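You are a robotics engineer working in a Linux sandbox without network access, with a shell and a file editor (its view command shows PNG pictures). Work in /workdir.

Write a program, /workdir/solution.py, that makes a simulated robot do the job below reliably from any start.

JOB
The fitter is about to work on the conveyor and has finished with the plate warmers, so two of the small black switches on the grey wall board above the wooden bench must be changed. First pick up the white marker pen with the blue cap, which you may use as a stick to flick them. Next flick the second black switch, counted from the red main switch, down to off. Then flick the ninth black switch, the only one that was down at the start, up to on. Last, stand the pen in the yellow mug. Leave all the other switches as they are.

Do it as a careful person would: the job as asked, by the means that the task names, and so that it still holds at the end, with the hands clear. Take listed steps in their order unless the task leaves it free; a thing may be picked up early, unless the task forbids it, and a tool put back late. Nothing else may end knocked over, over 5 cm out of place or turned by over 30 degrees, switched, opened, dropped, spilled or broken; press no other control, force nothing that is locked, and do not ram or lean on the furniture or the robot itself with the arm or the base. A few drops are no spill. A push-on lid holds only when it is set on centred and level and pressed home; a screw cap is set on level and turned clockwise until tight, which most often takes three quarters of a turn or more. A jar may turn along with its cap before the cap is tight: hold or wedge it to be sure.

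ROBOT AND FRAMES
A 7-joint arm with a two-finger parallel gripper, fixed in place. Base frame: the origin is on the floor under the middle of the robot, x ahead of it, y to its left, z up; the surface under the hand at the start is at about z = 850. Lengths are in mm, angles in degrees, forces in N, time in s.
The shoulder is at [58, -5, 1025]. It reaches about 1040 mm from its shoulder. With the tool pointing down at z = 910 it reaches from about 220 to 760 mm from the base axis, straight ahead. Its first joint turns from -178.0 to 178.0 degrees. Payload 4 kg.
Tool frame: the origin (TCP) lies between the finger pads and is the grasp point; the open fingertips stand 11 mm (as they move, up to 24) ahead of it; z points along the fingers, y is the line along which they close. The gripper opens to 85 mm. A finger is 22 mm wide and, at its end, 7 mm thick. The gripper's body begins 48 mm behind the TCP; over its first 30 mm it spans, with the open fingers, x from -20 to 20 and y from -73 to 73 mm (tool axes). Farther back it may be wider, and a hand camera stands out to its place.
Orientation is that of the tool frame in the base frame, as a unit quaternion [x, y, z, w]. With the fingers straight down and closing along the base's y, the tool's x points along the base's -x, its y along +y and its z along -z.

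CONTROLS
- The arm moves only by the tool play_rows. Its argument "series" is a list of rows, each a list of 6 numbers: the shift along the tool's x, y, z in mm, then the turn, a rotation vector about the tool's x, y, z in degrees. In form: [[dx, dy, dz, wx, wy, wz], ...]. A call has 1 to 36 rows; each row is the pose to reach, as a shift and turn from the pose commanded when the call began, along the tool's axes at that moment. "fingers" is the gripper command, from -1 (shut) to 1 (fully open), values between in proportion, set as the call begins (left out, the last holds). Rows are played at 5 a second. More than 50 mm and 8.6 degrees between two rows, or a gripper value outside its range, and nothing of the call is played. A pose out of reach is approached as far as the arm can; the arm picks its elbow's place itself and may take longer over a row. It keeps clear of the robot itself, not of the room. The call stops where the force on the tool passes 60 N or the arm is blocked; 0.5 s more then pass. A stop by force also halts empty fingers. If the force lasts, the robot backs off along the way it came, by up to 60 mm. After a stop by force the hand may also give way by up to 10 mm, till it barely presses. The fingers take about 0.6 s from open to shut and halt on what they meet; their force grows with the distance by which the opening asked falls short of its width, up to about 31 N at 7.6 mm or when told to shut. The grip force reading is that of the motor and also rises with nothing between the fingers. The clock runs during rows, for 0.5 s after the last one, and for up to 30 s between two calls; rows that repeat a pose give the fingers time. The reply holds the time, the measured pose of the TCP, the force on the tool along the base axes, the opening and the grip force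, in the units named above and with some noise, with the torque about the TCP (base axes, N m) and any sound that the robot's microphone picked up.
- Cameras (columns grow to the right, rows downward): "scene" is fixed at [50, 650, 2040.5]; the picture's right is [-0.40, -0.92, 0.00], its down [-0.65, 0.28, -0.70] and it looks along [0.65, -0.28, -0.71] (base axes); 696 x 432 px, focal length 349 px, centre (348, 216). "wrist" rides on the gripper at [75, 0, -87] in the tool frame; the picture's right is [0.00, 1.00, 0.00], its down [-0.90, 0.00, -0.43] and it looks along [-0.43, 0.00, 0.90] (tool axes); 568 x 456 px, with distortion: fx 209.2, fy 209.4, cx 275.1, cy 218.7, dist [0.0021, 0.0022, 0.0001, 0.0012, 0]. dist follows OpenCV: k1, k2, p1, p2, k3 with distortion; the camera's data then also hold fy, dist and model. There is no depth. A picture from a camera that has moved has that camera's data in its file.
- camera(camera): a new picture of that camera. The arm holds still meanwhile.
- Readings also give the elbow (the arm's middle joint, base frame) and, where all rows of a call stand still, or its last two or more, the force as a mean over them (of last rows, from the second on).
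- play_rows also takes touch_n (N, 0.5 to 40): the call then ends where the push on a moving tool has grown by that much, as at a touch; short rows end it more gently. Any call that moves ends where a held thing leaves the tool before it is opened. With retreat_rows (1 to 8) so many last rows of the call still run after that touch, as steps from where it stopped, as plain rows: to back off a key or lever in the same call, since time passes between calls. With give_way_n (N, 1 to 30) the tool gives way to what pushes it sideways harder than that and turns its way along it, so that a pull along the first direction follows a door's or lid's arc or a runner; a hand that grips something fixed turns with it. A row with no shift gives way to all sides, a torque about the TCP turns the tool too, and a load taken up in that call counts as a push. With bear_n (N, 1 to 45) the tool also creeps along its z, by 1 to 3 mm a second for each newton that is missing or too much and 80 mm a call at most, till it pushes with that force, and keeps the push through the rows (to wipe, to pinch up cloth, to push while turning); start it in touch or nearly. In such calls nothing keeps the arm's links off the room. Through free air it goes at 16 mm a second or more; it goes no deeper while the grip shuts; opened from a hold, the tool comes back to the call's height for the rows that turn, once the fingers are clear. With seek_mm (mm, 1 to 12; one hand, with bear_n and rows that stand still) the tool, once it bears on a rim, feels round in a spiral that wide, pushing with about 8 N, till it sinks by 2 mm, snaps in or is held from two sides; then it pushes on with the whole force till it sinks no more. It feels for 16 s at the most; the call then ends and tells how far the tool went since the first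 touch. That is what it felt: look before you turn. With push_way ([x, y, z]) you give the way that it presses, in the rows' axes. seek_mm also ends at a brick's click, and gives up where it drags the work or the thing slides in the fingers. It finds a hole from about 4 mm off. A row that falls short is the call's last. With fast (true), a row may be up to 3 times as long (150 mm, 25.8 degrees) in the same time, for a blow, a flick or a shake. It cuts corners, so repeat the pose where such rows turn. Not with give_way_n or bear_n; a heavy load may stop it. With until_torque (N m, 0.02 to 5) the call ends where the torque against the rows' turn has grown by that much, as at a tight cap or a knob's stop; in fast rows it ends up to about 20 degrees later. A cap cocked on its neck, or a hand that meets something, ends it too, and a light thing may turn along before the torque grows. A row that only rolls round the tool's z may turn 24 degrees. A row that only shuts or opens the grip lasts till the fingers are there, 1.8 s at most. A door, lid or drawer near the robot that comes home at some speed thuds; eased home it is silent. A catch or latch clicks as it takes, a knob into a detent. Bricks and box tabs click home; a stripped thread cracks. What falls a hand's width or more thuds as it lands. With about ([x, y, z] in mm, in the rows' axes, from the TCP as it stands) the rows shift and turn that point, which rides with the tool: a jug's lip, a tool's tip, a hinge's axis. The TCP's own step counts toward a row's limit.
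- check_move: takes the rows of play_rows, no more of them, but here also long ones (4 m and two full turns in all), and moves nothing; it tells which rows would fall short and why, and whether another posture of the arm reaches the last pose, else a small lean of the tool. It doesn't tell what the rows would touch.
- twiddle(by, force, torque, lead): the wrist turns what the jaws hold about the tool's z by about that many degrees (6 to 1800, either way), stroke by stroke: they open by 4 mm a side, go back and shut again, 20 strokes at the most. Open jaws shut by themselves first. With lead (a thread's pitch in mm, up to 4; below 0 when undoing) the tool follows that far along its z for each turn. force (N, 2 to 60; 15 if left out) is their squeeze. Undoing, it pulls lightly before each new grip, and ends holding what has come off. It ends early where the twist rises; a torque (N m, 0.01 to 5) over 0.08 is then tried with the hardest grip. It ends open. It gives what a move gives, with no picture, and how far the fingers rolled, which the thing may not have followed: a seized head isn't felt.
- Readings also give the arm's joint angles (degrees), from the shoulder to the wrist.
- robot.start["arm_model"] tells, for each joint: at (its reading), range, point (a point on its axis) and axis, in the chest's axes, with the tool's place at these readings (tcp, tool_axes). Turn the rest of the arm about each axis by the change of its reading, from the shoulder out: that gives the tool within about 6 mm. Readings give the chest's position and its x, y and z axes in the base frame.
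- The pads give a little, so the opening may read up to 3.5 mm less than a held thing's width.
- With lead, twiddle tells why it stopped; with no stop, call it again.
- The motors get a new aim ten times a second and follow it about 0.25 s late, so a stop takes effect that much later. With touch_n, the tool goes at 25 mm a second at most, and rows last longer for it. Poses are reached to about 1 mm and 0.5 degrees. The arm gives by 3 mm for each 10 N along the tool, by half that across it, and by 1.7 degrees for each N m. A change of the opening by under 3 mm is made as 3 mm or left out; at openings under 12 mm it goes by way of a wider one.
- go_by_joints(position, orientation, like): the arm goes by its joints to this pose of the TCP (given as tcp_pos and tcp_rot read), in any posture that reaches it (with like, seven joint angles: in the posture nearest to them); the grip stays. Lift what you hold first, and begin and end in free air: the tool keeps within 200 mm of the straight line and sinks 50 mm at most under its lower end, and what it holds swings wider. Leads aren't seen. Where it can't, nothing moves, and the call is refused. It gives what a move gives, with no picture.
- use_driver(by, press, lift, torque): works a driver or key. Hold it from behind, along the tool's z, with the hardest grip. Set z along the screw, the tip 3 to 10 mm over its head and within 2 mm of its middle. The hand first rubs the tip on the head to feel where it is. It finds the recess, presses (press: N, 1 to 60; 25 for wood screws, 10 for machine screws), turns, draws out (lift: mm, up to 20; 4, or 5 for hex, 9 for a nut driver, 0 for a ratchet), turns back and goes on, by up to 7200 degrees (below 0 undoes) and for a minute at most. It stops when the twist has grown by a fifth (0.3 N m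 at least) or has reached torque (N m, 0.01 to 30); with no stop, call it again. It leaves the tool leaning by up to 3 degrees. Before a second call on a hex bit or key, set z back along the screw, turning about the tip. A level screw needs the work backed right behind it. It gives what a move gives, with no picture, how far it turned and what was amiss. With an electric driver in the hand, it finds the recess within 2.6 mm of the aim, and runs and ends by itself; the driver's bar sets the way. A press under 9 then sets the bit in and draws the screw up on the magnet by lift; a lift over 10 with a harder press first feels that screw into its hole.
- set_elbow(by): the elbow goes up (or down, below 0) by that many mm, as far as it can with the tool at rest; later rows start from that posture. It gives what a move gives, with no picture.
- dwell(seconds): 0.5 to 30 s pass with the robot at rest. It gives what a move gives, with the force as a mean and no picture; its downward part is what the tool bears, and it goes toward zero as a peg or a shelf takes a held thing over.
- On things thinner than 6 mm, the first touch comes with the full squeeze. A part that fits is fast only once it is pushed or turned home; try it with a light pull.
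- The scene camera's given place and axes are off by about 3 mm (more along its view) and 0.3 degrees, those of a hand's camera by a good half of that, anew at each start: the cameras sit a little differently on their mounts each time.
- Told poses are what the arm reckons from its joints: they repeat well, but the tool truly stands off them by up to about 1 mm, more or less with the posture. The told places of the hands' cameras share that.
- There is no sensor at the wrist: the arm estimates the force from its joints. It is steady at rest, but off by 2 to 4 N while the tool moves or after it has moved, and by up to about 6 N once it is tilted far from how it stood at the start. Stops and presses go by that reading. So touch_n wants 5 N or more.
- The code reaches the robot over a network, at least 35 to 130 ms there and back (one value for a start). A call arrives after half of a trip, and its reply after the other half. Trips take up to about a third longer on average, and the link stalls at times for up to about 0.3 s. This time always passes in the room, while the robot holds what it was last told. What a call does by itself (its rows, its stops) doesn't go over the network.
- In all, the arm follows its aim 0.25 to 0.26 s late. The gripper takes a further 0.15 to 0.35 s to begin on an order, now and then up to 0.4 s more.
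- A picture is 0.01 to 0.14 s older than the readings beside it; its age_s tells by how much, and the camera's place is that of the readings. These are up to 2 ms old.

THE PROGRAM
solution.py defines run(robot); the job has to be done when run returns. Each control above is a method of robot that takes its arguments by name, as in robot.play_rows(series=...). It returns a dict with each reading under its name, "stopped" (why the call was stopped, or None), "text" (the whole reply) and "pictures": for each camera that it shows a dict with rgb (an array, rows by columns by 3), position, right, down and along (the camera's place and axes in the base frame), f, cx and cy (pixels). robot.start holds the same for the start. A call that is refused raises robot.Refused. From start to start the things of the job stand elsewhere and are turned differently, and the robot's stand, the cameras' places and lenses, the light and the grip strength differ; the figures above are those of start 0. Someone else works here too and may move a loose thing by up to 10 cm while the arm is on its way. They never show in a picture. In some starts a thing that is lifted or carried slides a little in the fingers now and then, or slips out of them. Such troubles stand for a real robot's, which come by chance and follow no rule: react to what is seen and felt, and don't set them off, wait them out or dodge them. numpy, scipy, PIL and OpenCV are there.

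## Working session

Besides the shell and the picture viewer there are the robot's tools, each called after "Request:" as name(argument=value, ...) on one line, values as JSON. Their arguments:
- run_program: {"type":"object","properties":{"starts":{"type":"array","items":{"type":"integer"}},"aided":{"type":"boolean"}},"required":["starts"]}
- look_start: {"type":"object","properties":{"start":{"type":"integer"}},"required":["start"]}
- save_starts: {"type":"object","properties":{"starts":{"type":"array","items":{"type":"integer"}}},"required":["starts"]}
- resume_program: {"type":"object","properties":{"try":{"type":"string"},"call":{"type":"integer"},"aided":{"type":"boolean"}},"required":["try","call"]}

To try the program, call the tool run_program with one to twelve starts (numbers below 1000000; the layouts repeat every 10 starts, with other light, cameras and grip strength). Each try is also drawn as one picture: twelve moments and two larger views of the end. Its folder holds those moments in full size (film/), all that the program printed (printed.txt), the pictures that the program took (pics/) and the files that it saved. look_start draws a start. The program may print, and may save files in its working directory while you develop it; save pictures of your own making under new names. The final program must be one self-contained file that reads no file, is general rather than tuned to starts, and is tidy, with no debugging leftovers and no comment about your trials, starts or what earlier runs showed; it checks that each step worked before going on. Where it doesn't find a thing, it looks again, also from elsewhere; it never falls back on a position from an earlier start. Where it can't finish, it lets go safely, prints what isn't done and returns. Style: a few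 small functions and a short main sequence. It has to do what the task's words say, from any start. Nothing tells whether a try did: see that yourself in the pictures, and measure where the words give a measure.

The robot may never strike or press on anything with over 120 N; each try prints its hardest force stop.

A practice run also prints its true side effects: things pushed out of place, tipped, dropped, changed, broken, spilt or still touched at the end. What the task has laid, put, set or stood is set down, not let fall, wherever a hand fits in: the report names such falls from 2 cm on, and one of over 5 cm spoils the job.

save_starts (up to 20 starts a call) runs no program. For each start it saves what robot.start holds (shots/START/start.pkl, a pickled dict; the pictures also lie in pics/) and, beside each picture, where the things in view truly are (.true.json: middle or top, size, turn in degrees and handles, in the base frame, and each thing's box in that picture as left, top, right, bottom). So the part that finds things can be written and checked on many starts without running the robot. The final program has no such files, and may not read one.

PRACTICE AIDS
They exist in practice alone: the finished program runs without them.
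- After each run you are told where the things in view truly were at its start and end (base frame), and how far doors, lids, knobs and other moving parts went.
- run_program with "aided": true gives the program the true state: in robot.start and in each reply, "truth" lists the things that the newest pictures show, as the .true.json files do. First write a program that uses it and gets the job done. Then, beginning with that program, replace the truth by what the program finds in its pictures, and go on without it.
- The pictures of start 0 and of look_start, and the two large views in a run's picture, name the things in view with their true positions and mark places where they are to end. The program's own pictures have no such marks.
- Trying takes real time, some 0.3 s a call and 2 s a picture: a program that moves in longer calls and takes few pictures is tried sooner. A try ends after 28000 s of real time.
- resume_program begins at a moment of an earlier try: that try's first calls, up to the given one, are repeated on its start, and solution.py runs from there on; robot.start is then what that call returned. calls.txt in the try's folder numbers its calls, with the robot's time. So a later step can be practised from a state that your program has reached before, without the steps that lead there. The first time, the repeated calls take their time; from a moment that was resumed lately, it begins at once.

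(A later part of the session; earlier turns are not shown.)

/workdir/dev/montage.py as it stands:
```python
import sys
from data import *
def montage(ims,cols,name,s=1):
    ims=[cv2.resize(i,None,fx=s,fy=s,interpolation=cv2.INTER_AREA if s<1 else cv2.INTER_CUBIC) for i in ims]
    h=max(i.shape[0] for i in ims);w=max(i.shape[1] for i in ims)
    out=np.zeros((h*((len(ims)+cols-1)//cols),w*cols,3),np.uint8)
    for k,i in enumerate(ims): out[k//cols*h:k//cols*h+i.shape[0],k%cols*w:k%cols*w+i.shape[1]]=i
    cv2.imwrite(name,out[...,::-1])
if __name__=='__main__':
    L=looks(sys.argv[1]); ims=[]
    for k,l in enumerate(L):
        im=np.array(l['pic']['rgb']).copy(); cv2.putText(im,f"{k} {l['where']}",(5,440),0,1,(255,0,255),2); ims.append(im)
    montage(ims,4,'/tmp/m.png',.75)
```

View /tmp/m.png

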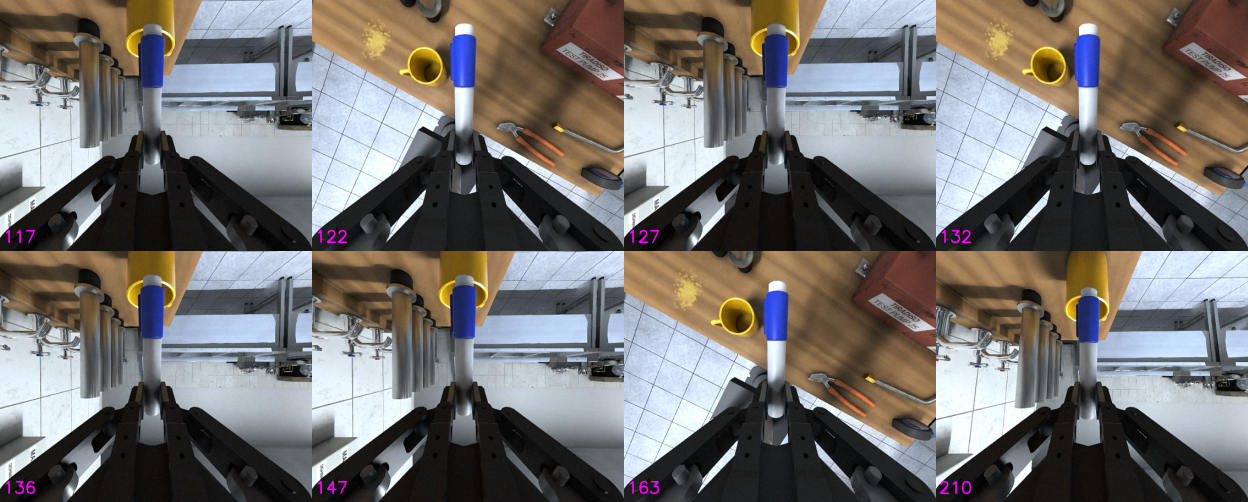

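```bash
cd /workdir; cmp solution.py dev/main.py && echo same; wc -l solution.py; sed -n 1,300p solution.py
```

```text
same
871 solution.py
"""Take the marker, flick the 2nd black switch down and the 9th up with it, stand it in the mug.

The pen is gripped crosswise near one end. At the board it is held upright, so that its short end
pushes each switch along the pen's axis; its long end goes into the mug.
The room frame has its origin on the floor under the main switch's pivot: x into the wall, y to
the left, z up. It is measured anew on each run. Lengths are in mm, angles in degrees.
A "place" is x, y and a heading in the base frame; a "pose" is a 4 x 4 matrix.
"""
from functools import partial
from itertools import product

import cv2
import numpy as np
from scipy.ndimage import map_coordinates
from scipy.spatial.transform import Rotation

X, Y, UP = np.eye(3)
BENCH, ROW, PITCH = 850.0, 1435.0, 58.0     # bench top, height and spacing of the switch pivots
PLATE = 6.5                                 # how far behind its pivot a switch's plate lies
BLACK = np.arange(1, 13)                    # the black switches; 0 is the red main switch
TO_OFF, TO_ON = 2, 9
PEN_HALF, PEN_RADIUS = 66.5, 9.0
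MUG_RADIUS, MUG_FLOOR, MUG_RIM = 39.0, BENCH + 8, BENCH + 92
OPENING = 38.0                              # of the empty hand
rng = np.random.default_rng(0)


class Trouble(Exception):
    """A step did not work."""


# ---------------------------------------------------------------- geometry

def unit(v):
    return v / np.linalg.norm(v, axis=-1, keepdims=True)


def turn(axis, degrees):
    return Rotation.from_rotvec(np.multiply.outer(degrees, axis), degrees=True).as_matrix()


def level(degrees):
    """Level unit vectors with these headings."""
    return turn(UP, degrees) @ X


def heading(frame):
    return np.degrees(np.arctan2(frame[1, 0], frame[0, 0]))


def pose(position, x, z):
    """A pose with this x axis and a z axis as near to z as may be."""
    x, y = unit(x), unit(np.cross(z, x))
    return np.vstack([np.column_stack([x, y, np.cross(x, y), position]), [0, 0, 0, 1]])


def shifted(frame, shift):
    return pose(shift, X, UP) @ frame


def apply(frame, points):
    return np.asarray(points) @ frame[:3, :3].T + frame[:3, 3]


def placed(places, points):
    """The points of a model, moved to each of these places."""
    return points @ turn(UP, places[..., 2]).swapaxes(-1, -2) + places[..., None, :] * [1, 1, 0]


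def grid(*values):
    return np.array(list(product(*map(np.atleast_1d, values))), float)


def cylinder(axis, start, end, radius):
    """Corners round both ends of a cylinder along the x or z axis."""
    ring = turn(axis, np.arange(0, 360, 15)) @ (radius * Y)
    return np.vstack([ring + start * axis, ring + end * axis])


def distance(points, low, high, rounding=0.0):
    """Signed distance from points to boxes, each grown by its rounding in the level directions."""
    out = np.maximum(low - points[..., None, :], points[..., None, :] - high)
    beside = np.linalg.norm(np.maximum(out[..., :2], 0), axis=-1) + np.minimum(out[..., :2].max(-1), 0) - rounding
    return np.hypot(np.maximum(beside, 0), np.maximum(out[..., 2], 0)) + np.minimum(np.maximum(beside, out[..., 2]), 0)


def minimise(cost, guesses, spread, rounds=14, size=40):
    """Random search that narrows round the best guess. Returns the best guess and its cost."""
    for k in range(rounds + 1):
        costs = np.array(cost(guesses))
        order = np.argsort(costs)
        best = guesses[order[0]]
        middle = guesses[order[:5]].mean(0) if k else best
        steps = rng.normal(size=(size,) + best.shape) * spread * 0.8 ** k
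        guesses = np.concatenate([[best, middle], best + steps * rng.uniform(0.2, 1, (size,) + (1,) * best.ndim)])
    return best, costs[order[0]]


# ---------------------------------------------------------------- the shapes of things

def levers(numbers, up):
    """The corners of these switches' levers, up or down, in the room frame."""
    return np.array([grid([-32, 0], [-10, 10], [-4.5, 4.5]) @ turn(Y, -30 if on else 30) + [0, -k * PITCH, ROW]
                     for k, on in np.broadcast(numbers, up)])


# Boxes (low corner, high corner) round what the arm keeps clear of: room frame, then base frame.
FURNITURE = np.array([
    [(-464, -890, 0), (86, 210, BENCH)],            # bench
    [(-164, -810, 800), (-4, -410, 950)],           # test pump: tank, cylinder, lever, gauge, knob, hose
    [(-110, -530, 900), (-58, -425, 1110)],
    [(-100, -620, 1050), (-68, -500, 1175)],
    [(-100, -760, 1130), (-68, -620, 1260)],
    [(-160, -765, 900), (-70, -610, 1030)],
    [(-195, -745, 870), (-164, -695, 925)],
    [(-335, -815, 800), (-295, -580, 880)],
    [(-310, -865, 800), (-120, -800, 1010)],
    [(-435, -672, 800), (-373, -426, 868)],         # pliers
    [(-264, -135, 800), (-204, 150, 1120)],         # standpipes
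    [(-52, -270, 800), (25, 170, 895)],             # taps: plinth, bodies, spouts
    [(-50, -248, 800), (20, 150, 1020)],
    [(-142, -228, 905), (-15, 130, 980)],
    [(86, -2000, 0), (300, 2000, 3000)],            # wall
    [(2, -750, 1300), (86, 50, 3000)],              # board and its conduits
    [(-32, -708, 1414), (2, 12, 1456)]], float)     # switches
STAND = np.array([
    [(-80, 155, 700), (-20, 215, 1500)],            # mast and its head
    [(-85, 100, 1480), (60, 260, 1610)],
    [(5, -55, 700), (115, 55, 1060)]], float)       # the arm's own foot

# The hand in the tool frame: as balls (x, y, z, radius), and as the corners of what hides the view.
HAND = np.array([(x, side * y, z, r) for side in (-1, 1) for x, y, z, r in [
    (-5, 21, 16, 7), (5, 21, 16, 7), (0, 22, 0, 12), (0, 30, -16, 14), (0, 40, -30, 17), (0, 48, -48, 18),
    (0, 56, -70, 18), (0, 22, -65, 24), (52, 20, -165, 32)]] + [(0, 0, -100, 42), (0, 0, -140, 45)], float)
HAND_OUTLINE = np.vstack([grid([-12, 12], [-28, 28], 25), grid([-20, 20], [-73, 73], -48)])

PEN_PARTS = [("pale", -PEN_HALF, 17, PEN_RADIUS), ("blue", 17, 57, 10.5), ("pale", 57, PEN_HALF, PEN_RADIUS)]
PEN_PARTS = [(colour, start, end, cylinder(X, start, end, radius)) for colour, start, end, radius in PEN_PARTS]
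MUG_BODY = np.vstack([cylinder(UP, BENCH, BENCH, 33), cylinder(UP, BENCH + 10, MUG_RIM, MUG_RADIUS)])
MUG_HANDLE = [grid([40, 66], [-3, 3], [BENCH + 74, BENCH + 79]), grid([64, 69], [-3, 3], [BENCH + 26, BENCH + 74])]

# What the room looks like: a colour, its weight, points that have it and points beside them that don't.
BENCH_LOOK = [
    ("wood", 3, np.vstack([grid([-440, -350], range(-860, 200, 95), BENCH),
                           grid(range(-260, 20, 90), [-350, 190], BENCH)]),
     np.vstack([grid(-540, range(-860, 200, 115), BENCH), grid(range(-440, 70, 100), [-930, 250], BENCH)])),
    ("red", 1, grid([-150, -115], [-425, -465, -505], 950), grid([-230, -100], -300, BENCH)),      # the pump
    ("yellow", 2, grid(6, range(-535, -160, 41), 1565),                                            # the board's sign
     np.vstack([grid(6, range(-535, -160, 123), [1520, 1610]), grid(6, [-570, -130], [1555, 1575])]))]
BOARD_LOOK = [
    ("red", 1, levers([0], True).mean(1), levers([-1, 1], True).mean(1)),
    ("dark", 2, levers(BLACK, BLACK != TO_ON).mean(1),
     np.vstack([levers(BLACK - 0.5, True).mean(1), grid(0, -PITCH * BLACK, ROW + 50)]))]
BOARD_MIDDLE = -5 * PITCH * Y


def room_at(place):
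    """The room frame, given the place of the board's middle."""
    return pose(placed(place, -BOARD_MIDDLE[None])[0], level(place[2]), UP)


def lying(place):
    """The pose of a pen on the bench, with x toward its cap."""
    return pose([*place[:2], BENCH + PEN_RADIUS], level(place[2]), UP)


# ---------------------------------------------------------------- seeing

def ramp(value, low, high):
    return np.clip((value - low) / (high - low), 0, 1).astype(np.float32) * 2 - 1


def white_of(picture):
    """A picture's colour cast, from the grey things in it."""
    pixels = picture["rgb"].reshape(-1, 3)[::7] + 1.0
    grey = pixels[(pixels.max(1) < 250) & (pixels.min(1) > 35) & (pixels[:, 0] < 1.55 * pixels[:, 2])]
    return np.median(grey / grey.mean(1, keepdims=True), axis=0) if len(grey) else np.ones(3)


class View:
    """A picture as maps of the colours that matter: 1 where a pixel has one, -1 where not, 0 where hidden."""

    def __init__(self, picture, white, hidden=()):
        lens = np.array([[picture["f"], 0, picture["cx"]], [0, picture.get("fy", picture["f"]), picture["cy"]], UP])
        self.eye, self.shape = np.array(picture["position"]), picture["rgb"].shape[:2]
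        self.projection = lens @ [picture[axis] for axis in ("right", "down", "along")]
        straighten = cv2.initUndistortRectifyMap(lens, np.array(picture.get("dist", np.zeros(5))), None, lens,
                                                 self.shape[::-1], cv2.CV_32F)
        rgb = cv2.remap(picture["rgb"], *straighten, cv2.INTER_LINEAR, borderMode=cv2.BORDER_REPLICATE)
        r, g, b = cv2.split(np.log(cv2.GaussianBlur(rgb / white, (0, 0), 0.6) + 6).astype(np.float32))
        shade = cv2.morphologyEx(g, cv2.MORPH_CLOSE, np.ones((41, 41))) - g
        clear = 1 - self.outline(*hidden)
        self.maps = {"blue": ramp(b - g, 0.15, 0.55),
                     "pale": np.minimum(ramp(abs(r - b), 0.55, 0.25), ramp(g, 3.6, 4.1)),
                     "yellow": clear * ramp(g - b - abs(r - g), 0.27, 0.57),
                     "red": clear * ramp(r - 2 * g + b, 0.1, 0.4),
                     "wood": clear * ramp(np.minimum(r - b, 3 * (g - b)), 0.2, 0.45),
                     "dark": clear * ramp(shade, 0.55, 1.15)}

    def pixels(self, points):
        local = (points - self.eye) @ self.projection.T
        return np.clip(local[..., :2] / np.maximum(local[..., 2:], 0.01), -2000, 2000)

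    def sample(self, colour, points, blur):
        smooth = cv2.GaussianBlur(self.maps[colour], (0, 0), blur)
        return map_coordinates(smooth, np.moveaxis(self.pixels(points)[..., ::-1], -1, 0), order=1)

    def outline(self, *solids):
        """The mask of convex solids, each given by its corners."""
        mask = np.zeros(self.shape, np.uint8)
        for corners in solids:
            cv2.fillConvexPoly(mask, cv2.convexHull((16 * self.pixels(corners)).astype(np.int32)), 1, shift=4)
        return mask

    def count(self, colour, mask):
        """The mask's pixels that have the colour, less those that don't."""
        return cv2.mean(self.maps[colour], mask)[0] * cv2.countNonZero(mask)

    def share(self, colour, corners):
        """That count for a solid, over the whole of its outline: 1 if all of it shows in the colour."""
        area = cv2.contourArea(cv2.convexHull(self.pixels(corners).astype(np.float32)))
        return self.count(colour, self.outline(corners)) / (area + 1)

    def spots(self, colour, height):
        """Where the patches of a colour lie if they are at this height, largest first."""
        _, _, sizes, middles = cv2.connectedComponentsWithStats((self.maps[colour] > 0).astype(np.uint8))
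        order = [1 + k for k in np.argsort(-sizes[1:, 4]) if sizes[1 + k, 4] > 15]
        rays = np.column_stack([middles[order], np.ones(len(order))]) @ np.linalg.inv(self.projection).T
        rays = rays[rays[:, 2] < 0]
        return self.eye + rays * (height - self.eye[2]) / rays[:, 2:]


def likeness(views, look, places, blur):
    """How well the views agree with a look, for each place of the board's middle."""
    return sum(sign * weight / 2 * view.sample(colour, placed(places, points - BOARD_MIDDLE), blur).mean(-1)
               for view in views for colour, weight, *both in look for sign, points in zip((1, -1), both))


def find_room(views):
    """The room frame, roughly, from the bench, the pump and the board; or None."""
    for wood in (spot for view in views for spot in view.spots("wood", BENCH)[:2]):
        guesses = grid(range(-300, 301, 50), range(-300, 301, 50), range(0, 360, 5))
        guesses[:, :2] += (wood + 250 * level(guesses[:, 2]))[:, :2]
        place, _ = minimise(lambda p: -likeness(views, BENCH_LOOK, p, 5), guesses, [60, 60, 6], 10, 120)
        place, cost = minimise(lambda p: -likeness(views, BENCH_LOOK + BOARD_LOOK, p, 1.5), place[None],
                               [40, 40, 4], 15, 120)
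        if -cost > 4 + len(views):
            return room_at(place)
    return None


def find_board(view, room):
    """The room frame, exactly, from the row of switches seen from near; None unless they count out right."""
    offsets = grid(range(-70, 71, 7), range(-70, 71, 7), range(-6, 7, 2))
    guesses = [*apply(room, BOARD_MIDDLE)[:2], heading(room)] + offsets
    place, _ = minimise(lambda p: -likeness([view], BOARD_LOOK, p, 4), guesses, [6, 6, 1.5], 8, 120)
    row = levers(BLACK, BLACK != TO_ON)
    fit, _ = minimise(lambda fits: [-view.count("dark", view.outline(*apply(room_at(f[:3]), row + f[3] * UP)))
                                    for f in fits], np.r_[place, 0][None], [5, 3, 1, 3], size=60)
    room = room_at(fit[:3])
    red, states = view.share("red", apply(room, levers([0], True)[0] + fit[3] * UP)), read_switches(view, room)
    return room if red > 0 and all(states.get(k) == (k != TO_ON) for k in range(1, TO_ON + 1)) else None


def read_switches(view, room):
    """For each black switch that the view shows plainly, by its number: whether it is up."""
    steady = levers(np.setdiff1d(BLACK, [TO_OFF, TO_ON]), True)
    shift, _ = minimise(lambda ss: [-view.count("dark", view.outline(*apply(room, steady + s))) for s in ss],
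                        grid(0, range(-12, 13, 4), range(-12, 13, 4)), [0, 3, 3], rounds=6)
    shares = [[view.share("dark", lever) for lever in apply(room, levers(k, [True, False]) + shift)] for k in BLACK]
    return {k: up > down for k, (up, down) in zip(BLACK, shares) if max(up, down) > max(min(up, down) + 0.25, 0)}


def bench_spots(view, room, colour, height):
    """The largest patches of a colour that lie over the bench, outside the pump."""
    spots = view.spots(colour, height)
    feet = apply(np.linalg.inv(room), spots) * [1, 1, 0] + BENCH * UP
    bench, pump = distance(feet, FURNITURE[:2, 0], FURNITURE[:2, 1]).T
    return spots[(bench < 15) & (pump > 0)][:4]


def pen_match(view, pen):
    """For the blue and for the white of a pen in this pose: the colour's count there, and the area."""
    abreast = (view.eye - pen[:3, 3]) @ pen[:3, 0]
    masks, nearer = {"blue": 0, "pale": 0}, np.uint8(0)
    for colour, _, _, corners in sorted(PEN_PARTS, key=lambda part: max(part[1] - abreast, abreast - part[2])):
        mask = view.outline(apply(pen, corners))
        masks[colour], nearer = masks[colour] | (mask & ~nearer), nearer | mask
    return np.array([(view.count(colour, mask), cv2.countNonZero(mask) + 1) for colour, mask in masks.items()])


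def find_pen(view, room):
    """The place of the pen lying on the bench, or None."""
    for cap in bench_spots(view, room, "blue", BENCH + PEN_RADIUS):
        guesses = grid(*cap[:2], range(0, 360, 5))
        guesses[:, :2] -= 37 * level(guesses[:, 2])[:, :2]
        place, _ = minimise(lambda ps: [-pen_match(view, lying(p))[:, 0].sum() for p in ps], guesses, 3)
        counts, areas = pen_match(view, lying(place)).T
        if (counts > 0.5 * areas).all() and areas.min() > 50:
            return place
```

```bash
cd /workdir; sed -n 300,600p solution.py
```

```text
            return place
    return None


def find_held_pen(view, tool, depth):
    """The pose in the tool frame of a pen gripped by its bare end at about this depth, from its cap; or None."""
    def held(offset, pitch, ahead):
        along = turn(Y, pitch) @ X
        return pose(offset * along + ahead * UP, along, UP)

    def blue(fit):
        return pen_match(view, tool @ held(*fit))[0]

    fit, _ = minimise(lambda fits: [5 * (f[2] - depth) ** 2 - blue(f)[0] for f in fits],
                      grid(range(0, 65, 8), range(-70, 61, 10), [depth, depth + 8]), [5, 6, 2])
    count, area = blue(fit)
    return held(*fit) if count > 0.2 * area else None


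def fit_mug(view, guess):
    """The place near a guess where the mug's outline covers the yellow best, and the count there."""
    place, cost = minimise(lambda ps: [-view.count("yellow", view.outline(placed(p, MUG_BODY))) for p in ps],
                           grid(*guess[:2], 0), [20, 20, 0])
    return place, -cost


def find_mug(view, room):
    """The place of the mug, headed toward its handle; or None."""
    for spot in bench_spots(view, room, "yellow", BENCH + 60):
        place, _ = fit_mug(view, spot)
        if view.share("yellow", placed(place, MUG_BODY)) > 0.55:
            beside = ~view.outline(placed(place, MUG_BODY * [1.15, 1.15, 1]))
            return max(grid(*place[:2], range(0, 360, 6)), key=lambda p: view.count(
                "yellow", beside & view.outline(*(placed(p, part) for part in MUG_HANDLE))))
    return None


def mug_is_at(view, place):
    """Whether the mug, of which only a part need show, still stands here."""
    seen, count = fit_mug(view, place)
    return count > 300 and np.linalg.norm(seen[:2] - place[:2]) < 15


def mug_hides_cap(view, place, pen):
    """Whether a view from the side shows the mug at this place, and not the cap of a pen in this pose."""
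    blue, area = pen_match(view, pen)[0]
    return blue < -0.7 * area and view.share("yellow", placed(place, MUG_BODY)) > 0


def pen_is_in_mug(view, place):
    """Whether a view from above shows the mug, with the pen's colours within its rim."""
    mouth = view.outline(placed(place, cylinder(UP, MUG_RIM, MUG_RIM, MUG_RADIUS - 7))) > 0
    return mug_is_at(view, place) and (np.maximum(view.maps["blue"], view.maps["pale"])[mouth] > 0).mean() > 0.08


# ---------------------------------------------------------------- the arm

def crowding(gaps):
    return (np.maximum(35 - gaps, 0) ** 2).sum(-1) / 40 + (np.maximum(10 - gaps, 0) ** 2).sum(-1)


class Arm:
    """Kinematics, clearance and motion of the robot, and what it knows of the room."""

    EASY_POSTURE = np.array([0, 10, 0, 90, 0, 45, 0.0])

    def __init__(self, robot):
        self.robot, self.reading, model = robot, robot.start, robot.start["arm_model"]
        chest, wrist = np.array(robot.start["chest position"]), robot.start["pictures"]["wrist"]
        self.zero, self.axes = np.array(model["at"]), unit(np.array(model["axis"]))
        self.pivots, self.limits = np.array(model["point"]) + chest, np.array(model["range"]).T + [[4], [-4]]
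        self.tool = pose(model["tcp"] + chest, *np.array(model["tool_axes"])[::2])
        self.aim = self.measured()                  # the pose last commanded
        self.camera, self.white = apply(np.linalg.inv(self.aim), wrist["position"]), white_of(wrist)
        self.room = None                            # the room frame's pose
        self.mug = None                             # the mug's place
        self.pen = None                             # the held pen's pose in the tool frame, x along its long end
        self.depth = None                           # how far ahead of the TCP the pen was gripped
        self.misses = 0                             # failed tries in a row to get the fingers round the pen

    def measured(self):
        x, _, z = Rotation.from_quat(self.reading["tcp_rot"]).as_matrix().T
        return pose(self.reading["tcp_pos"], x, z)

    def picture(self, camera="wrist"):
        return self.robot.camera(camera=camera)["pictures"][camera]

    def look(self):
        """A view through the wrist camera. A held pen's pose is measured anew in it."""
        picture, tool = self.picture(), self.measured()
        hidden = [apply(tool, HAND_OUTLINE)]
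        if self.pen is not None:
            pen = find_held_pen(View(picture, self.white), tool, self.depth)
            if pen is None:
                raise Trouble("the pen is not where it should be in the fingers")
            self.pen = pen
            hidden.append(apply(tool @ pen, cylinder(X, -PEN_HALF - 3, PEN_HALF + 3, 13)))
        return View(picture, self.white, hidden)

    def forward(self, joints):
        """Tool poses, joint places and joint axes for rows of joint angles."""
        frame, places, axes = np.tile(np.eye(4), (len(joints), 1, 1)), [], []
        for axis, pivot, angles in zip(self.axes, self.pivots, (joints - self.zero).T):
            places.append(frame[:, :3, :3] @ pivot + frame[:, :3, 3])
            axes.append(frame[:, :3, :3] @ axis)
            frame[:, :3, :3] = frame[:, :3, :3] @ turn(axis, angles)
            frame[:, :3, 3] = places[-1] - frame[:, :3, :3] @ pivot
        return frame @ self.tool, np.stack(places, 1), np.stack(axes, 1)

    def inverse(self, goals, joints, steps):
        """Joint angles near the given ones that reach the goals, and by how much they miss."""
        for _ in range(steps):
            tool, places, axes = self.forward(joints)
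            twist = Rotation.from_matrix(goals[:, :3, :3] @ tool[:, :3, :3].swapaxes(1, 2)).as_rotvec()
            miss = np.hstack([goals[:, :3, 3] - tool[:, :3, 3], 300 * twist])
            rates = np.dstack([np.cross(axes, tool[:, None, :3, 3] - places), 300 * axes])
            step = rates @ np.linalg.solve(rates.swapaxes(1, 2) @ rates + 200 * np.eye(6), miss[..., None])
            step = np.degrees(step[..., 0])
            joints = np.clip(joints + step / np.maximum(1, abs(step).max(1, keepdims=True) / 20), *self.limits)
        return joints, np.linalg.norm(miss, axis=1)

    def gaps(self, joints, with_pen=True):
        """The distance from each ball of the arm, hand and pen to each obstacle."""
        tool, places, _ = self.forward(joints)
        shoulder, elbow, wrist = places[:, 1], places[:, 3], places[:, 5]
        links = np.concatenate([np.linspace(shoulder, elbow, 7)[2:], np.linspace(elbow, wrist, 5)[1:],
                                np.linspace(wrist, tool[:, :3, 3], 6)[1:3]]).swapaxes(0, 1)
        balls = np.vstack([HAND, [*self.camera, 26]])
        if with_pen and self.pen is not None:
            along = apply(self.pen, np.outer(np.linspace(-56, 56, 5), X))
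            balls = np.vstack([balls, np.column_stack([along, np.full(5, 11)])])
        hand = balls[:, :3] @ tool[:, :3, :3].swapaxes(1, 2) + tool[:, None, :3, 3]
        points = np.concatenate([links, hand], 1)
        radii = np.r_[52, 52, 52, 55, 65, 55, 48, 45, 55, 48, 45, balls[:, 3]]
        found = [distance(apply(np.linalg.inv(self.room), points), FURNITURE[:, 0], FURNITURE[:, 1]),
                 distance(points, STAND[:, 0], STAND[:, 1]) - 15]
        if self.mug is not None:
            feet = placed(self.mug, grid([0, 54], 0, BENCH))
            found.append(distance(points, feet, feet + np.outer([92, 84], UP), [MUG_RADIUS, 20]))
        return (np.concatenate(found, 2) - radii[:, None]).reshape(len(joints), -1)

    def weakness(self, joints):
        """How badly postures suit an upright push: it loads the weak wrist joints, or the wrist is straight."""
        tool, places, axes = self.forward(joints)
        leverage = abs((np.cross(tool[:, None, :3, 3] - places, UP) * axes).sum(2))[:, 4:].max(1)
        return np.maximum(leverage - 150, 0) + 4 * np.maximum(18 - abs(joints[:, 5]), 0)

    def rank(self, options, dislike, push):
        """Rank options, each a run of nearby tool poses. Returns (option's index, first posture), best first."""
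        options, now, seeds = np.array(options), np.array(self.reading["joint angles"]), max(10, 240 // len(options))
        which = np.repeat(np.arange(len(options)), seeds)
        joints = self.EASY_POSTURE + rng.normal(size=(len(which), 7)) * [45, 20, 55, 20, 60, 50, 90]
        joints[::seeds] = now
        cost, postures = np.broadcast_to(dislike, len(options))[which].astype(float), []
        for goals in options[which].swapaxes(0, 1):
            joints, miss = self.inverse(goals, joints, 8 if postures else 30)
            postures.append(joints)
            gaps = self.gaps(joints, with_pen=False)
            slack = np.minimum(joints - self.limits[0], self.limits[1] - joints)
            cost += (crowding(gaps) + (np.maximum(20 - slack, 0) ** 2).sum(1) / 4) / options.shape[1]
            cost[(miss > 1) | (gaps.min(1) < -2)] = np.inf
        cost += 0.3 * np.linalg.norm((postures[0] - self.EASY_POSTURE) * [1, 1.5, 1, 0.3, 0.7, 0.3, 0.3], axis=1)
        cost += 0.2 * np.linalg.norm(postures[0] - now, axis=1) + push * self.weakness(postures[-1])
        return [(which[i], postures[0][i]) for i in np.argsort(cost)[:8] if np.isfinite(cost[i])]

    def route(self, goal):
        """Postures that lead clear of everything from the present one to the goal, or None."""
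        ends = np.array([self.reading["joint angles"], goal])
        allowed = np.minimum(self.gaps(ends).min(0) - 4, 15)

        def knots(vias):
            first, last = np.broadcast_to(ends[:, None, None], (2, len(vias), 1, 7))
            return np.hstack([first, np.clip(vias, *self.limits), last])

        def along(ways, count):
            joints = np.linspace(ways[:, :-1], ways[:, 1:], count, endpoint=False, axis=2).reshape(-1, 7)
            return self.gaps(joints).reshape(len(ways), 3 * count, -1)

        def cost(vias):
            ways = knots(vias)
            gaps, legs = along(ways, 8), np.linalg.norm(np.diff(ways, axis=1), axis=2)
            crowded = crowding(gaps) + 30 * np.maximum(allowed - gaps, 0).sum(2)
            return legs.sum(1) + (crowded * np.repeat(legs + 10, 8, axis=1)).sum(1) / 160

        straight = np.linspace(*ends, 4)[None, 1:3]
        if along(knots(straight), 30).min() > 30:
            return ends
        way = knots(minimise(cost, straight, 0.2 * np.linalg.norm(ends[1] - ends[0]) + 5, 12)[0][None])
        return way[0] if (along(way, 30) > allowed).all() else None

    def travel(self, options, dislike=0.0, push=False):
        """Go through free air to the first pose of the best option, and return that option."""
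        for _ in range(4):
            for index, goal in self.rank(options, dislike, push):
                way = self.route(goal)
                if way is not None and self.follow(way):
                    self.move(options[index][0])
                    return options[index]
        raise Trouble("the arm finds no clear way")

    def follow(self, way):
        """Go along a route by the joints. Returns whether its end was reached."""
        for start, end in zip(way, way[1:]):
            steps = np.linspace(start, end, 2 + int(abs(end - start).max() / 45))[1:]
            for joints, tool in zip(steps, self.forward(steps)[0]):
                try:
                    self.note(self.robot.go_by_joints(
                        position=tool[:3, 3].tolist(), like=joints.tolist(),
                        orientation=Rotation.from_matrix(tool[:3, :3]).as_quat().tolist()), tool)
                except self.robot.Refused:
                    return False
                if self.reading["stopped"]:
                    return False
        return True

    def push(self, goal, step=30, **options):
        """Move the tool straight toward a pose. Returns whether nothing stopped it."""
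        change = np.linalg.solve(self.aim, goal)
        row = np.r_[change[:3, 3], Rotation.from_matrix(change[:3, :3]).as_rotvec(degrees=True)]
        count = min(36, 1 + int(max(np.linalg.norm(row[:3]) / step, np.linalg.norm(row[3:]) / 6)))
        self.note(self.robot.play_rows(series=np.linspace(0, row, count + 1)[1:].tolist(), **options), goal)
        return not self.reading["stopped"]

    def move(self, goal):
        """Move the tool straight to a pose through free air."""
        if not self.push(goal) or np.linalg.norm(self.reading["tcp_pos"] - goal[:3, 3]) > 5:
            raise Trouble("the hand did not get where it was sent")

    def lower(self, goal, leeway, force=6):
        """Feel down to a pose and ease off what is touched. Returns whether that was within leeway of its height."""
        self.push(shifted(goal, -8 * UP), step=5, touch_n=force)
        height = self.reading["tcp_pos"][2] - goal[2, 3]
        self.push(shifted(self.aim, 2.5 * UP))
        return height < leeway

    def grip(self, opening):
        self.note(self.robot.play_rows(series=[[0] * 6] * 6, fingers=opening / 42.5 - 1), self.aim)

    def release(self):
        self.pen = None
        self.grip(OPENING)

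    def note(self, reading, goal):
        self.reading = reading
        self.aim = self.measured() if reading["stopped"] else goal
        if self.pen is not None and reading["width"] < 12:
            self.pen = None
            raise Trouble("the pen slipped out of the fingers")

    def holding(self, end, point, direction, facing):
        """The tool pose that puts the pen's long (1) or short (-1) end on a point, the long end along direction."""
        return pose(point - end * PEN_HALF * direction, direction, facing) @ np.linalg.inv(self.pen)

    def viewing(self, target, away, yaw, pitch, roll=0):
        """The tool pose whose camera has the target this far off along the fingers; yaw 0 faces the wall."""
        x, _, z = (turn(UP, heading(self.room) + yaw) @ turn(Y, -pitch) @ turn(X, roll)).T
        tool = pose(np.zeros(3), z, x)
        return shifted(tool, target - away * x - apply(tool, self.camera))


# ---------------------------------------------------------------- the steps

def survey_room(arm):
    """Find the room roughly; if the first picture won't do, draw the hand in and add more."""
    picture, close = arm.robot.start["pictures"]["scene"], []
    for _ in range(4):
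        arm.room = find_room([View(picture, white_of(picture))] + close)
        if arm.room is not None:
            return
        close.append(arm.look())
        arm.move(shifted(arm.aim, 30 * UP - 40 * unit(arm.aim[:3, 3] * [1, 1, 0])))
        picture = arm.picture("scene")
    raise Trouble("the bench and the board are not to be seen")


def survey_board(arm):
    """Measure the row of switches from near."""
    for middle, away in (5, 300), (4.5, 330), (4, 270):
        target = apply(arm.room, [0, -middle * PITCH, ROW])
        arm.travel([[arm.viewing(target, away, 0, pitch)] for pitch in (0, -8, 8)], [0, 5, 5])
        room = find_board(arm.look(), arm.room)
        if room is not None:
            arm.room = room
            return
    raise Trouble("the switches are not to be made out")


def survey(arm):
    arm.release()
    survey_room(arm)
    survey_board(arm)


def search(arm, find, name):
    """Look over the bench, from one side after another, till a thing is found. Returns its place."""
    for x, y in (-270, -330), (-40, -350), (-300, -60), (-270, -580), (-100, -200), (-380, -330):
        target = apply(arm.room, [x, y, BENCH])
        arm.travel([[arm.viewing(target, 420, yaw, pitch)] for yaw in (0, -30, 30) for pitch in (-80, -65)],
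                   [0, 25, 10, 35, 10, 35])
        place = find(arm.look(), arm.room)
        if place is not None:
```

```bash
cd /workdir; sed -n 600,880p solution.py
```

```text
        if place is not None:
            return place
    raise Trouble(f"the {name} is not to be seen on the bench")


def look_into_mug(arm):
    """A view down on the mug, which lies to one side of a held pen in it."""
    rim = np.array([*arm.mug[:2], MUG_RIM])
    arm.travel([[arm.viewing(rim + side * level(heading(arm.room) + yaw + 90), 280, yaw, -75)]
                for yaw in range(-30, 91, 30) for side in (-85, 85)])
    return arm.look()


def measure_mug(arm):
    """Measure the mug from above; search for it if it isn't where it was last seen."""
    for attempt in range(3):
        if attempt or arm.mug is None:
            arm.mug = search(arm, find_mug, "mug")
        place = find_mug(look_into_mug(arm), arm.room)
        if place is not None:
            arm.mug = place
            return
    raise Trouble("the mug is not to be made out")


def grasps(place, misses):
    """Ways to take the pen, best near its bare end: tool poses down to it, and how much each way is disliked.

    The more tries have missed, the more chance has a say, so that the same way isn't taken again and again.
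    """
    options, dislike = [], []
    for end, offset, pitch, roll in product((1, -1), (38, 31, 52, 8), (0, 10, 20), (0, -6, 6, -11, 11)):
        long_end = end * level(place[2])
        tool = pose(np.zeros(3), long_end, turn(long_end, roll) @ -UP) @ pose(np.zeros(3), *turn(Y, pitch).T[::2])
        down = -tool[2, :3]
        depth = 24 - (PEN_RADIUS - 1.5 - 11 * abs(down[0]) - 22 * abs(down[1])) / down[2]   # fingers clear the bench
        if depth < 22:
            tool[:3, 3] = lying(place)[:3, 3] - offset * long_end - depth * tool[:3, 2]
            options.append([shifted(tool, -back * tool[:3, 2]) for back in (90, 45, 20, 0)])
            dislike.append(300 * (end < 0 or abs(offset - 38) > 10) + 3 * abs(offset - 38) + 15 * (depth - 16.5))
    return options, dislike + rng.uniform(0, 150 * misses ** 2, len(options))


def space(arm, points):
    """How far points at the height of a lying pen are from the things on the bench, and from its edge."""
    local = apply(np.linalg.inv(arm.room), points)
    return np.column_stack([distance(local, FURNITURE[1:, 0], FURNITURE[1:, 1]),
                            -distance(local - 300 * UP, *FURNITURE[0]) - 30,
                            np.linalg.norm(points[:, :2] - arm.mug[:2], axis=1) - MUG_RADIUS - 15]).min(1)


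def drags(arm, place):
    """Ways to slide the pen lengthwise, by its end or else its top: tool poses, and how much each is disliked."""
    options, dislike, pen = [], [], lying(place)
    for along, offset, length, lean, side in product((pen[:3, 0], -pen[:3, 0]), (-82, -40, 0, 45), (80, 160),
                                                     (-30, -15, 15, 30), (1, -1)):
        down, on_top = turn(along, lean) @ -UP, offset > -PEN_HALF
        at = pose(pen[:3, 3] + offset * along - (24 + on_top * PEN_RADIUS) * down, side * np.cross(along, down), down)
        options.append([shifted(at, shift) for shift in (-80 * down, 0 * UP, length / 2 * along, length * along)])
        free = np.minimum(space(arm, apply(pen, grid(range(-60, 61, 20), 0, 0)) + length * along), 90)
        dislike.append(offset + 150 * on_top + 2 * abs(lean) - 8 * free.mean() if free.min() > -5 else np.inf)
    return options, dislike


def drag_pen(arm, place):
    """Slide the pen with the fingertips toward where the bench is more open."""
    over, at, _, end = arm.travel(*drags(arm, place))
    arm.grip(0)
    if arm.lower(at, 5):
        arm.push(shifted(arm.aim, end[:3, 3] - at[:3, 3]), step=5, bear_n=12, touch_n=25)
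    arm.aim = arm.measured()
    arm.push(shifted(arm.aim, over[:3, 3] - at[:3, 3]))


def reach_pen(arm):
    """Hover over the pen, anew if it or the mug is moved. Returns its place and the tool poses over and at it."""
    place = search(arm, find_pen, "pen")
    measure_mug(arm)
    for _ in range(4):
        try:
            over, _, _, at = arm.travel(*grasps(place, arm.misses))
        except Trouble:
            drag_pen(arm, place)
            raise Trouble("the pen lay where it could not be gripped") from None
        view = arm.look()
        seen, mug = find_pen(view, arm.room), find_mug(view, arm.room)
        if mug is not None and np.linalg.norm(mug[:2] - arm.mug[:2]) > 20:
            arm.mug = mug
        elif seen is None:
            place = search(arm, find_pen, "pen")
        elif abs(lying(seen) - lying(place))[:3].dot([60, 0, 0, 1]).max() > 9:
            place = seen
        else:
            correction = lying(seen) @ np.linalg.inv(lying(place))
            return seen, correction @ over, correction @ at
    raise Trouble("the pen does not lie still")


def pick_pen(arm):
    """Take the pen from the bench by its bare end, unless it is in the hand."""
    if arm.pen is not None:
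        return
    arm.release()
    place, over, at = reach_pen(arm)
    try:
        arm.push(shifted(at, -25 * at[:3, 2]), step=5, touch_n=8)
        seen = find_pen(arm.look(), arm.room)
        if seen is None or np.linalg.norm(seen[:2] - place[:2]) > 6 or not arm.lower(at, 3):
            arm.misses += 1
            raise Trouble("the fingers did not get round the pen")
        arm.misses = 0
        arm.grip(0)
        if not 14 < arm.reading["width"] < 27:
            arm.release()
            raise Trouble("the fingers did not close on the pen")
        held = np.linalg.solve(arm.measured(), lying(place))
        arm.depth = held[2, 3] - held[0, 3] * held[2, 0] / held[0, 0]
        arm.pen = pose(held[:3, 3] * [1, 0, 1], held[:3, 0] * [1, 0, 1] * np.sign(held[0, 0]), UP)
    finally:
        arm.push(over)
    if held[0, 0] < 0:
        raise Trouble("only the pen's cap was within reach")
    check_hold(arm)


def check_hold(arm):
    """Measure how the pen sits in the fingers, and make sure that it is fit to push with."""
    arm.look()
    (along, _, droop), middle = arm.pen[:3, 0], arm.pen[0, 3]
    if not (-0.2 < droop < 0.5 and 18 < middle / along < PEN_HALF - 17):
        raise Trouble("the pen sits badly in the fingers")


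def lay_pen_down(arm):
    """Lay the pen where the bench is most open, trailing its low end so that the bench turns it level."""
    spots = apply(arm.room, grid(range(-340, -200, 30), range(-480, -100, 30), BENCH + PEN_RADIUS))
    middle, trail = spots[space(arm, spots).argmax()], 90 if arm.pen[2, 0] > -0.15 else -20
    over, _, at = arm.travel([
        [pose(middle + 16 * UP - arm.pen[0, 3] * along + share * (110 * UP + trail * along), along, -UP)
         for share in (1, 0.5, 0)] for along in level(np.arange(0, 360, 20))])
    if arm.lower(at, 30, force=15):
        arm.release()
    arm.push(shifted(arm.aim, (over[2, 3] - arm.aim[2, 3]) * UP))


def stroke(arm, number, up):
    """Push a lever over with the pen's short end, following the arc of its tip till it snaps."""
    sign = 1 if up else -1
    pivot = apply(arm.room, [0, -number * PITCH, ROW])

    def at(out, rise, facing):
        end = pivot - out * arm.room[:3, 0] + sign * rise * UP + 2 * arm.room[:3, 1]
        return arm.holding(-1, end, unit(-sign * UP - 0.05 * facing), facing)

    def reached():
        end = apply(arm.measured() @ arm.pen, -PEN_HALF * X) - pivot
        return -end @ arm.room[:3, 0], sign * end[2]

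    yaws = np.arange(-14, 15, 7)
    options = [[at(out, rise, facing) for out, rise in ((120, -38), (45, -38), (45, 10))]
               for facing in level(heading(arm.room) + yaws)]
    facing = unit(arm.travel(options, abs(yaws), push=True)[0][:3, 2] * [1, 1, 0])
    try:
        for out in 70, 35:
            check_hold(arm)
            arm.move(at(out, -38, facing))
        check_hold(arm)
        if arm.push(at(-16, -38, facing), step=5, touch_n=8):      # the switch's plate tells where the end truly is
            raise Trouble("the pen did not meet the switch's plate")
        error, past, peak, drift = reached()[0] - PEN_RADIUS + PLATE, -38, 10, 0
        arm.move(at(26 + error, -38, facing))
        idle = arm.reading["contact_force"][2]
        for rise in range(-26, 60, 4):
            wanted = np.interp(past, [-20, -6], [26, 32]) + error
            unstopped = arm.push(at(wanted + drift, rise, facing))
            (out, past), force = reached(), sign * (idle - arm.reading["contact_force"][2])
            peak, drift = max(peak, force), np.clip(drift + 0.6 * (wanted - out), -7, 7)
            if (past > 1 and force < 0.6 * peak) or force > 50 or not unstopped:
                break
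        arm.push(at(36 + error, -30, facing))
    finally:
        arm.push(shifted(arm.aim, -90 * arm.room[:3, 0]))


def flick(arm, number, up):
    """Flick a switch till a picture shows it over, and put back a neighbour that went along."""
    pick_pen(arm)
    for _ in range(3):
        stroke(arm, number, up)
        targets = apply(arm.room, grid(0, -PITCH * (number + np.array([-2, 2])), ROW))
        arm.travel([[arm.viewing(target, 240, 0, 0, roll)] for target in targets for roll in (0, 180)])
        states = read_switches(arm.look(), arm.room)
        for other in number - 1, number + 1:
            if other not in (TO_OFF, TO_ON) and not states.get(other, True):
                flick(arm, other, True)
        if states.get(number) == up:
            return
    raise Trouble(f"switch {number} does not go over")


def placings(arm):
    """Ways to stand the pen in the mug, leaning away from the hand: tool poses, and how much each is disliked."""
    options, dislike = [], []
    for forward, lean in product(level(np.arange(0, 360, 15)), np.radians([8, 15, 22])):
        foot = [*arm.mug[:2], MUG_FLOOR + 3] - forward * 42 * np.tan(lean)
        at = arm.holding(1, foot, -UP * np.cos(lean) - forward * np.sin(lean), forward)
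        options.append([shifted(at, shift) for shift in (120 * UP - 70 * forward, 120 * UP, 60 * UP, 0 * UP,
                                                         -40 * at[:3, 2])])
        dislike.append(2 * abs(np.degrees(lean) - 15))
    return options, dislike


def reach_mug(arm):
    """Bring the pen over the mug, anew if either has shifted. Returns the tool poses over it, at it and off it."""
    for attempt in range(4):
        if attempt:
            measure_mug(arm)
        tip = apply(arm.pen, PEN_HALF * X)
        _, over, _, at, off = arm.travel(*placings(arm))
        if mug_is_at(arm.look(), arm.mug):
            arm.move(over)
            arm.look()
            if np.linalg.norm(apply(arm.pen, PEN_HALF * X) - tip) < 10:
                return over, at, off
    raise Trouble("the pen can't be brought over the mug")


def stand_pen(arm):
    """Set the pen down on the mug's floor, unless it stands there, and see that it stays."""
    if arm.pen is None and pen_is_in_mug(look_into_mug(arm), arm.mug):
        return
    pick_pen(arm)
    over, at, off = reach_mug(arm)
    try:
        if not arm.lower(at, 12) or not mug_hides_cap(View(arm.picture(), arm.white), arm.mug, at @ arm.pen):
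            raise Trouble("the pen did not reach the mug's floor")
        arm.release()
        arm.move(off)
    finally:
        arm.push(shifted(arm.aim, (over[2, 3] - arm.aim[2, 3]) * UP))
    if not pen_is_in_mug(look_into_mug(arm), arm.mug):
        raise Trouble("the pen is not to be seen in the mug")


def let_go(arm):
    """Lay a held pen down, if that can be done safely."""
    try:
        if arm.pen is not None:
            lay_pen_down(arm)
    except (Trouble, arm.robot.Refused) as trouble:
        print(f"While laying the pen down: {trouble}.")


def run(robot):
    arm = Arm(robot)
    todo = [("find the bench and the board", survey),
            ("pick up the pen", pick_pen),
            ("flick the second switch down", partial(flick, number=TO_OFF, up=False)),
            ("flick the ninth switch up", partial(flick, number=TO_ON, up=True)),
            ("stand the pen in the mug", stand_pen)]
    for _ in range(12):
        try:
            while todo:
                _, step = todo[0]
                step(arm)
                del todo[0]
            print("Done: second switch off, ninth switch on, pen in the mug.")
            return
        except (Trouble, robot.Refused) as trouble:
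            print(f"Trouble: {trouble}.")
            let_go(arm)
    print("Not done:", "; ".join(name for name, _ in todo))
```

```bash
cd /workdir; ls; ls runs 2>/dev/null | tail -5; ls dev; cat dev/t_5246.py; cat dev/t_sunk.py | head -40
```

```text
dev
pics
runs
shots
solution.py
start0
summ.py
036_start5245
036_start5246
036_start5247
036_start5248
036_start5249
a.txt
b.txt
data.py
e1.py
e2.py
e3.py
e4.py
exp_head.py
held2.py
lib0.py
lib1.py
m3.png
main.py
mk_held.py
mk_resume.py
mock.py
montage.py
old
overlay.py
p1_head.py
p2_arm.py
p3_see.py
p4_job.py
stub.py
t.py
t2.py
t_5246.py
t_all.py
t_board.py
t_col.py
t_dims.py
t_feas.py
t_feas2.py
t_feas3.py
t_feas4.py
t_feas5.py
t_feas6.py
t_feas7.py
t_flip.py
t_h.py
t_held.py
t_inmug.py
t_maps.py
t_mug.py
t_mug2.py
t_mug3.py
t_mug4.py
t_mug5.py
t_pale.py
t_pen.py
t_reach.py
t_room.py
t_room2.py
t_sunk.py
t_sunk2.py
t_sw.py
t_sw2.py
t_sw3.py
t_white.py
util.py
wrap.py
from t_sunk import *
import util
P=list(pics('036_start5246')); w=white_of(P[0][1]); m=util.truth(6)['mug']; mug=np.r_[np.array(m['centre'][:2])-17*level(m['yaw'])[:2],m['yaw']]; print('mug',mug,w.round(2).tolist())
ims=[]
for k,(f,p) in enumerate(P):
    if k<16: continue
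    y=np.array(p['right']); z=.9*np.array(p['along'])-.43*np.array(p['down']); tool=pose(np.zeros(3),np.cross(y,z),z); tool=shifted(tool,p['position']-apply(tool,[75,0,-87]))
    pen=find_held_pen(View(p,w),tool,17); hid=[apply(tool,HAND_OUTLINE)]+([] if pen is None else [apply(tool@pen,cylinder(X,-69,69,13))])
    v=View(p,w,hid); s,c=fit_mug(v,mug)
    print(os.path.basename(f)[:3],np.array(p['position']).round(),z.round(1),'pen',None if pen is None else apply(pen,PEN_HALF*X)[[0,2]].round(),'fit',(s-mug)[:2].round(),round(c))
    if k in (16,17,18,19,20,22,24,len(P)-4):
        im=p['rgb'].copy(); cv2.putText(im,os.path.basename(f)[:3],(5,440),0,1,(255,0,255),2); ims.append(im)
montage(ims,4,'/tmp/m.png',.55)
from montage import *
import json
g=load('main.py'); globals().update(g)
def pics(run):
    for f in sorted(glob.glob(f'/workdir/runs/{run}/pics/*wrist.png')):
        j=json.load(open(f[:-4]+'.json')); j=j.get('camera',j)
        yield f,dict(j,rgb=cv2.imread(f)[...,::-1].copy())
if __name__=='__main__':
    ims=[]; P=list(pics('035_start4132')); w=white_of(P[0][1]); print('white',w.round(2).tolist())
    for f,p in P:
        if np.hypot(*(np.array(p['position'][:2])-[452,-291]))<200 and p['position'][2]<1100:
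            print(os.path.basename(f),np.array(p['position']),np.array(p['along']).round(2).tolist())
            v=View(p,w); im=p['rgb'].copy(); cv2.putText(im,os.path.basename(f)[:3],(5,440),0,1,(255,0,255),2)
            ims+= [im[60:400,130:430],cv2.cvtColor(((v.maps['yellow']+1)*127).astype(np.uint8),cv2.COLOR_GRAY2RGB)[60:400,130:430]]
    montage(ims,8,'/tmp/m.png',.6)
```

```bash
cd /workdir/runs/036_start5246; ls; cat printed.txt; wc -l calls.txt; cut -c1-260 calls.txt | sed -n '95,200p'
```

```text
calls.txt
film
film.png
pics
printed.txt
solution.py
Trouble: the pen can't be brought over the mug.
While laying the pen down: the hand did not get where it was sent.
Trouble: the pen can't be brought over the mug.
While laying the pen down: the hand did not get where it was sent.
Done: second switch off, ninth switch on, pen in the mug.
189 calls.txt
95 130.3 s play_rows
96 130.4 s camera
97 133.5 s go_by_joints
98 136.3 s go_by_joints
99 137.1 s play_rows
100 137.1 s camera
101 140.8 s go_by_joints
102 143.4 s go_by_joints
103 144.2 s play_rows
104 144.2 s camera
105 147.4 s go_by_joints
106 150.2 s go_by_joints
107 151.0 s play_rows
108 151.0 s camera
109 154.7 s go_by_joints
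110 157.3 s go_by_joints
111 158.1 s play_rows
112 158.1 s camera
113 161.6 s go_by_joints
114 163.5 s go_by_joints
115 165.6 s go_by_joints
116 166.3 s play_rows
117 166.3 s camera
118 170.1 s go_by_joints
119 172.8 s go_by_joints
120 173.5 s play_rows
121 173.6 s camera
122 177.0 s go_by_joints
123 178.5 s go_by_joints
124 180.3 s go_by_joints
125 181.1 s play_rows
126 183.6 s go_by_joints
127 185.9 s go_by_joints
128 187.7 s go_by_joints
129 188.4 s play_rows
130 188.5 s camera
131 191.9 s go_by_joints
132 193.9 s go_by_joints
133 195.8 s go_by_joints
134 196.6 s play_rows
135 196.6 s camera
136 200.3 s go_by_joints
137 203.0 s go_by_joints
138 203.7 s play_rows
139 203.8 s camera
140 207.0 s go_by_joints
141 209.1 s go_by_joints
142 211.2 s go_by_joints
143 211.9 s play_rows
144 211.9 s camera
145 216.0 s go_by_joints
146 217.9 s go_by_joints
147 219.8 s go_by_joints
148 220.6 s play_rows
149 220.6 s camera
150 223.9 s go_by_joints
151 225.9 s go_by_joints
152 228.1 s go_by_joints
153 228.8 s play_rows
154 228.9 s camera
155 232.6 s go_by_joints
156 235.4 s go_by_joints
157 236.2 s play_rows
158 236.2 s camera
159 239.6 s go_by_joints
160 241.2 s go_by_joints
161 242.9 s go_by_joints
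162 243.7 s play_rows
163 246.1 s go_by_joints
164 248.0 s go_by_joints
165 250.0 s go_by_joints
166 250.7 s play_rows
167 250.8 s camera
168 254.0 s go_by_joints
169 256.0 s go_by_joints
170 257.9 s go_by_joints
171 258.7 s play_rows
172 258.7 s camera
173 262.4 s go_by_joints
174 264.5 s go_by_joints
175 266.4 s go_by_joints
176 267.1 s play_rows
177 267.2 s camera
178 268.7 s play_rows
179 268.8 s camera
180 274.9 s play_rows
181 275.7 s play_rows
182 275.7 s camera
183 277.9 s play_rows
184 278.9 s play_rows
185 280.2 s play_rows
186 282.7 s go_by_joints
187 285.2 s go_by_joints
188 286.0 s play_rows
189 286.0 s camera
```

```bash
cd /workdir; cat > solution.py <<'E'
def run(robot):
    print(robot.start["text"])
E
```

```text
(no output)
```

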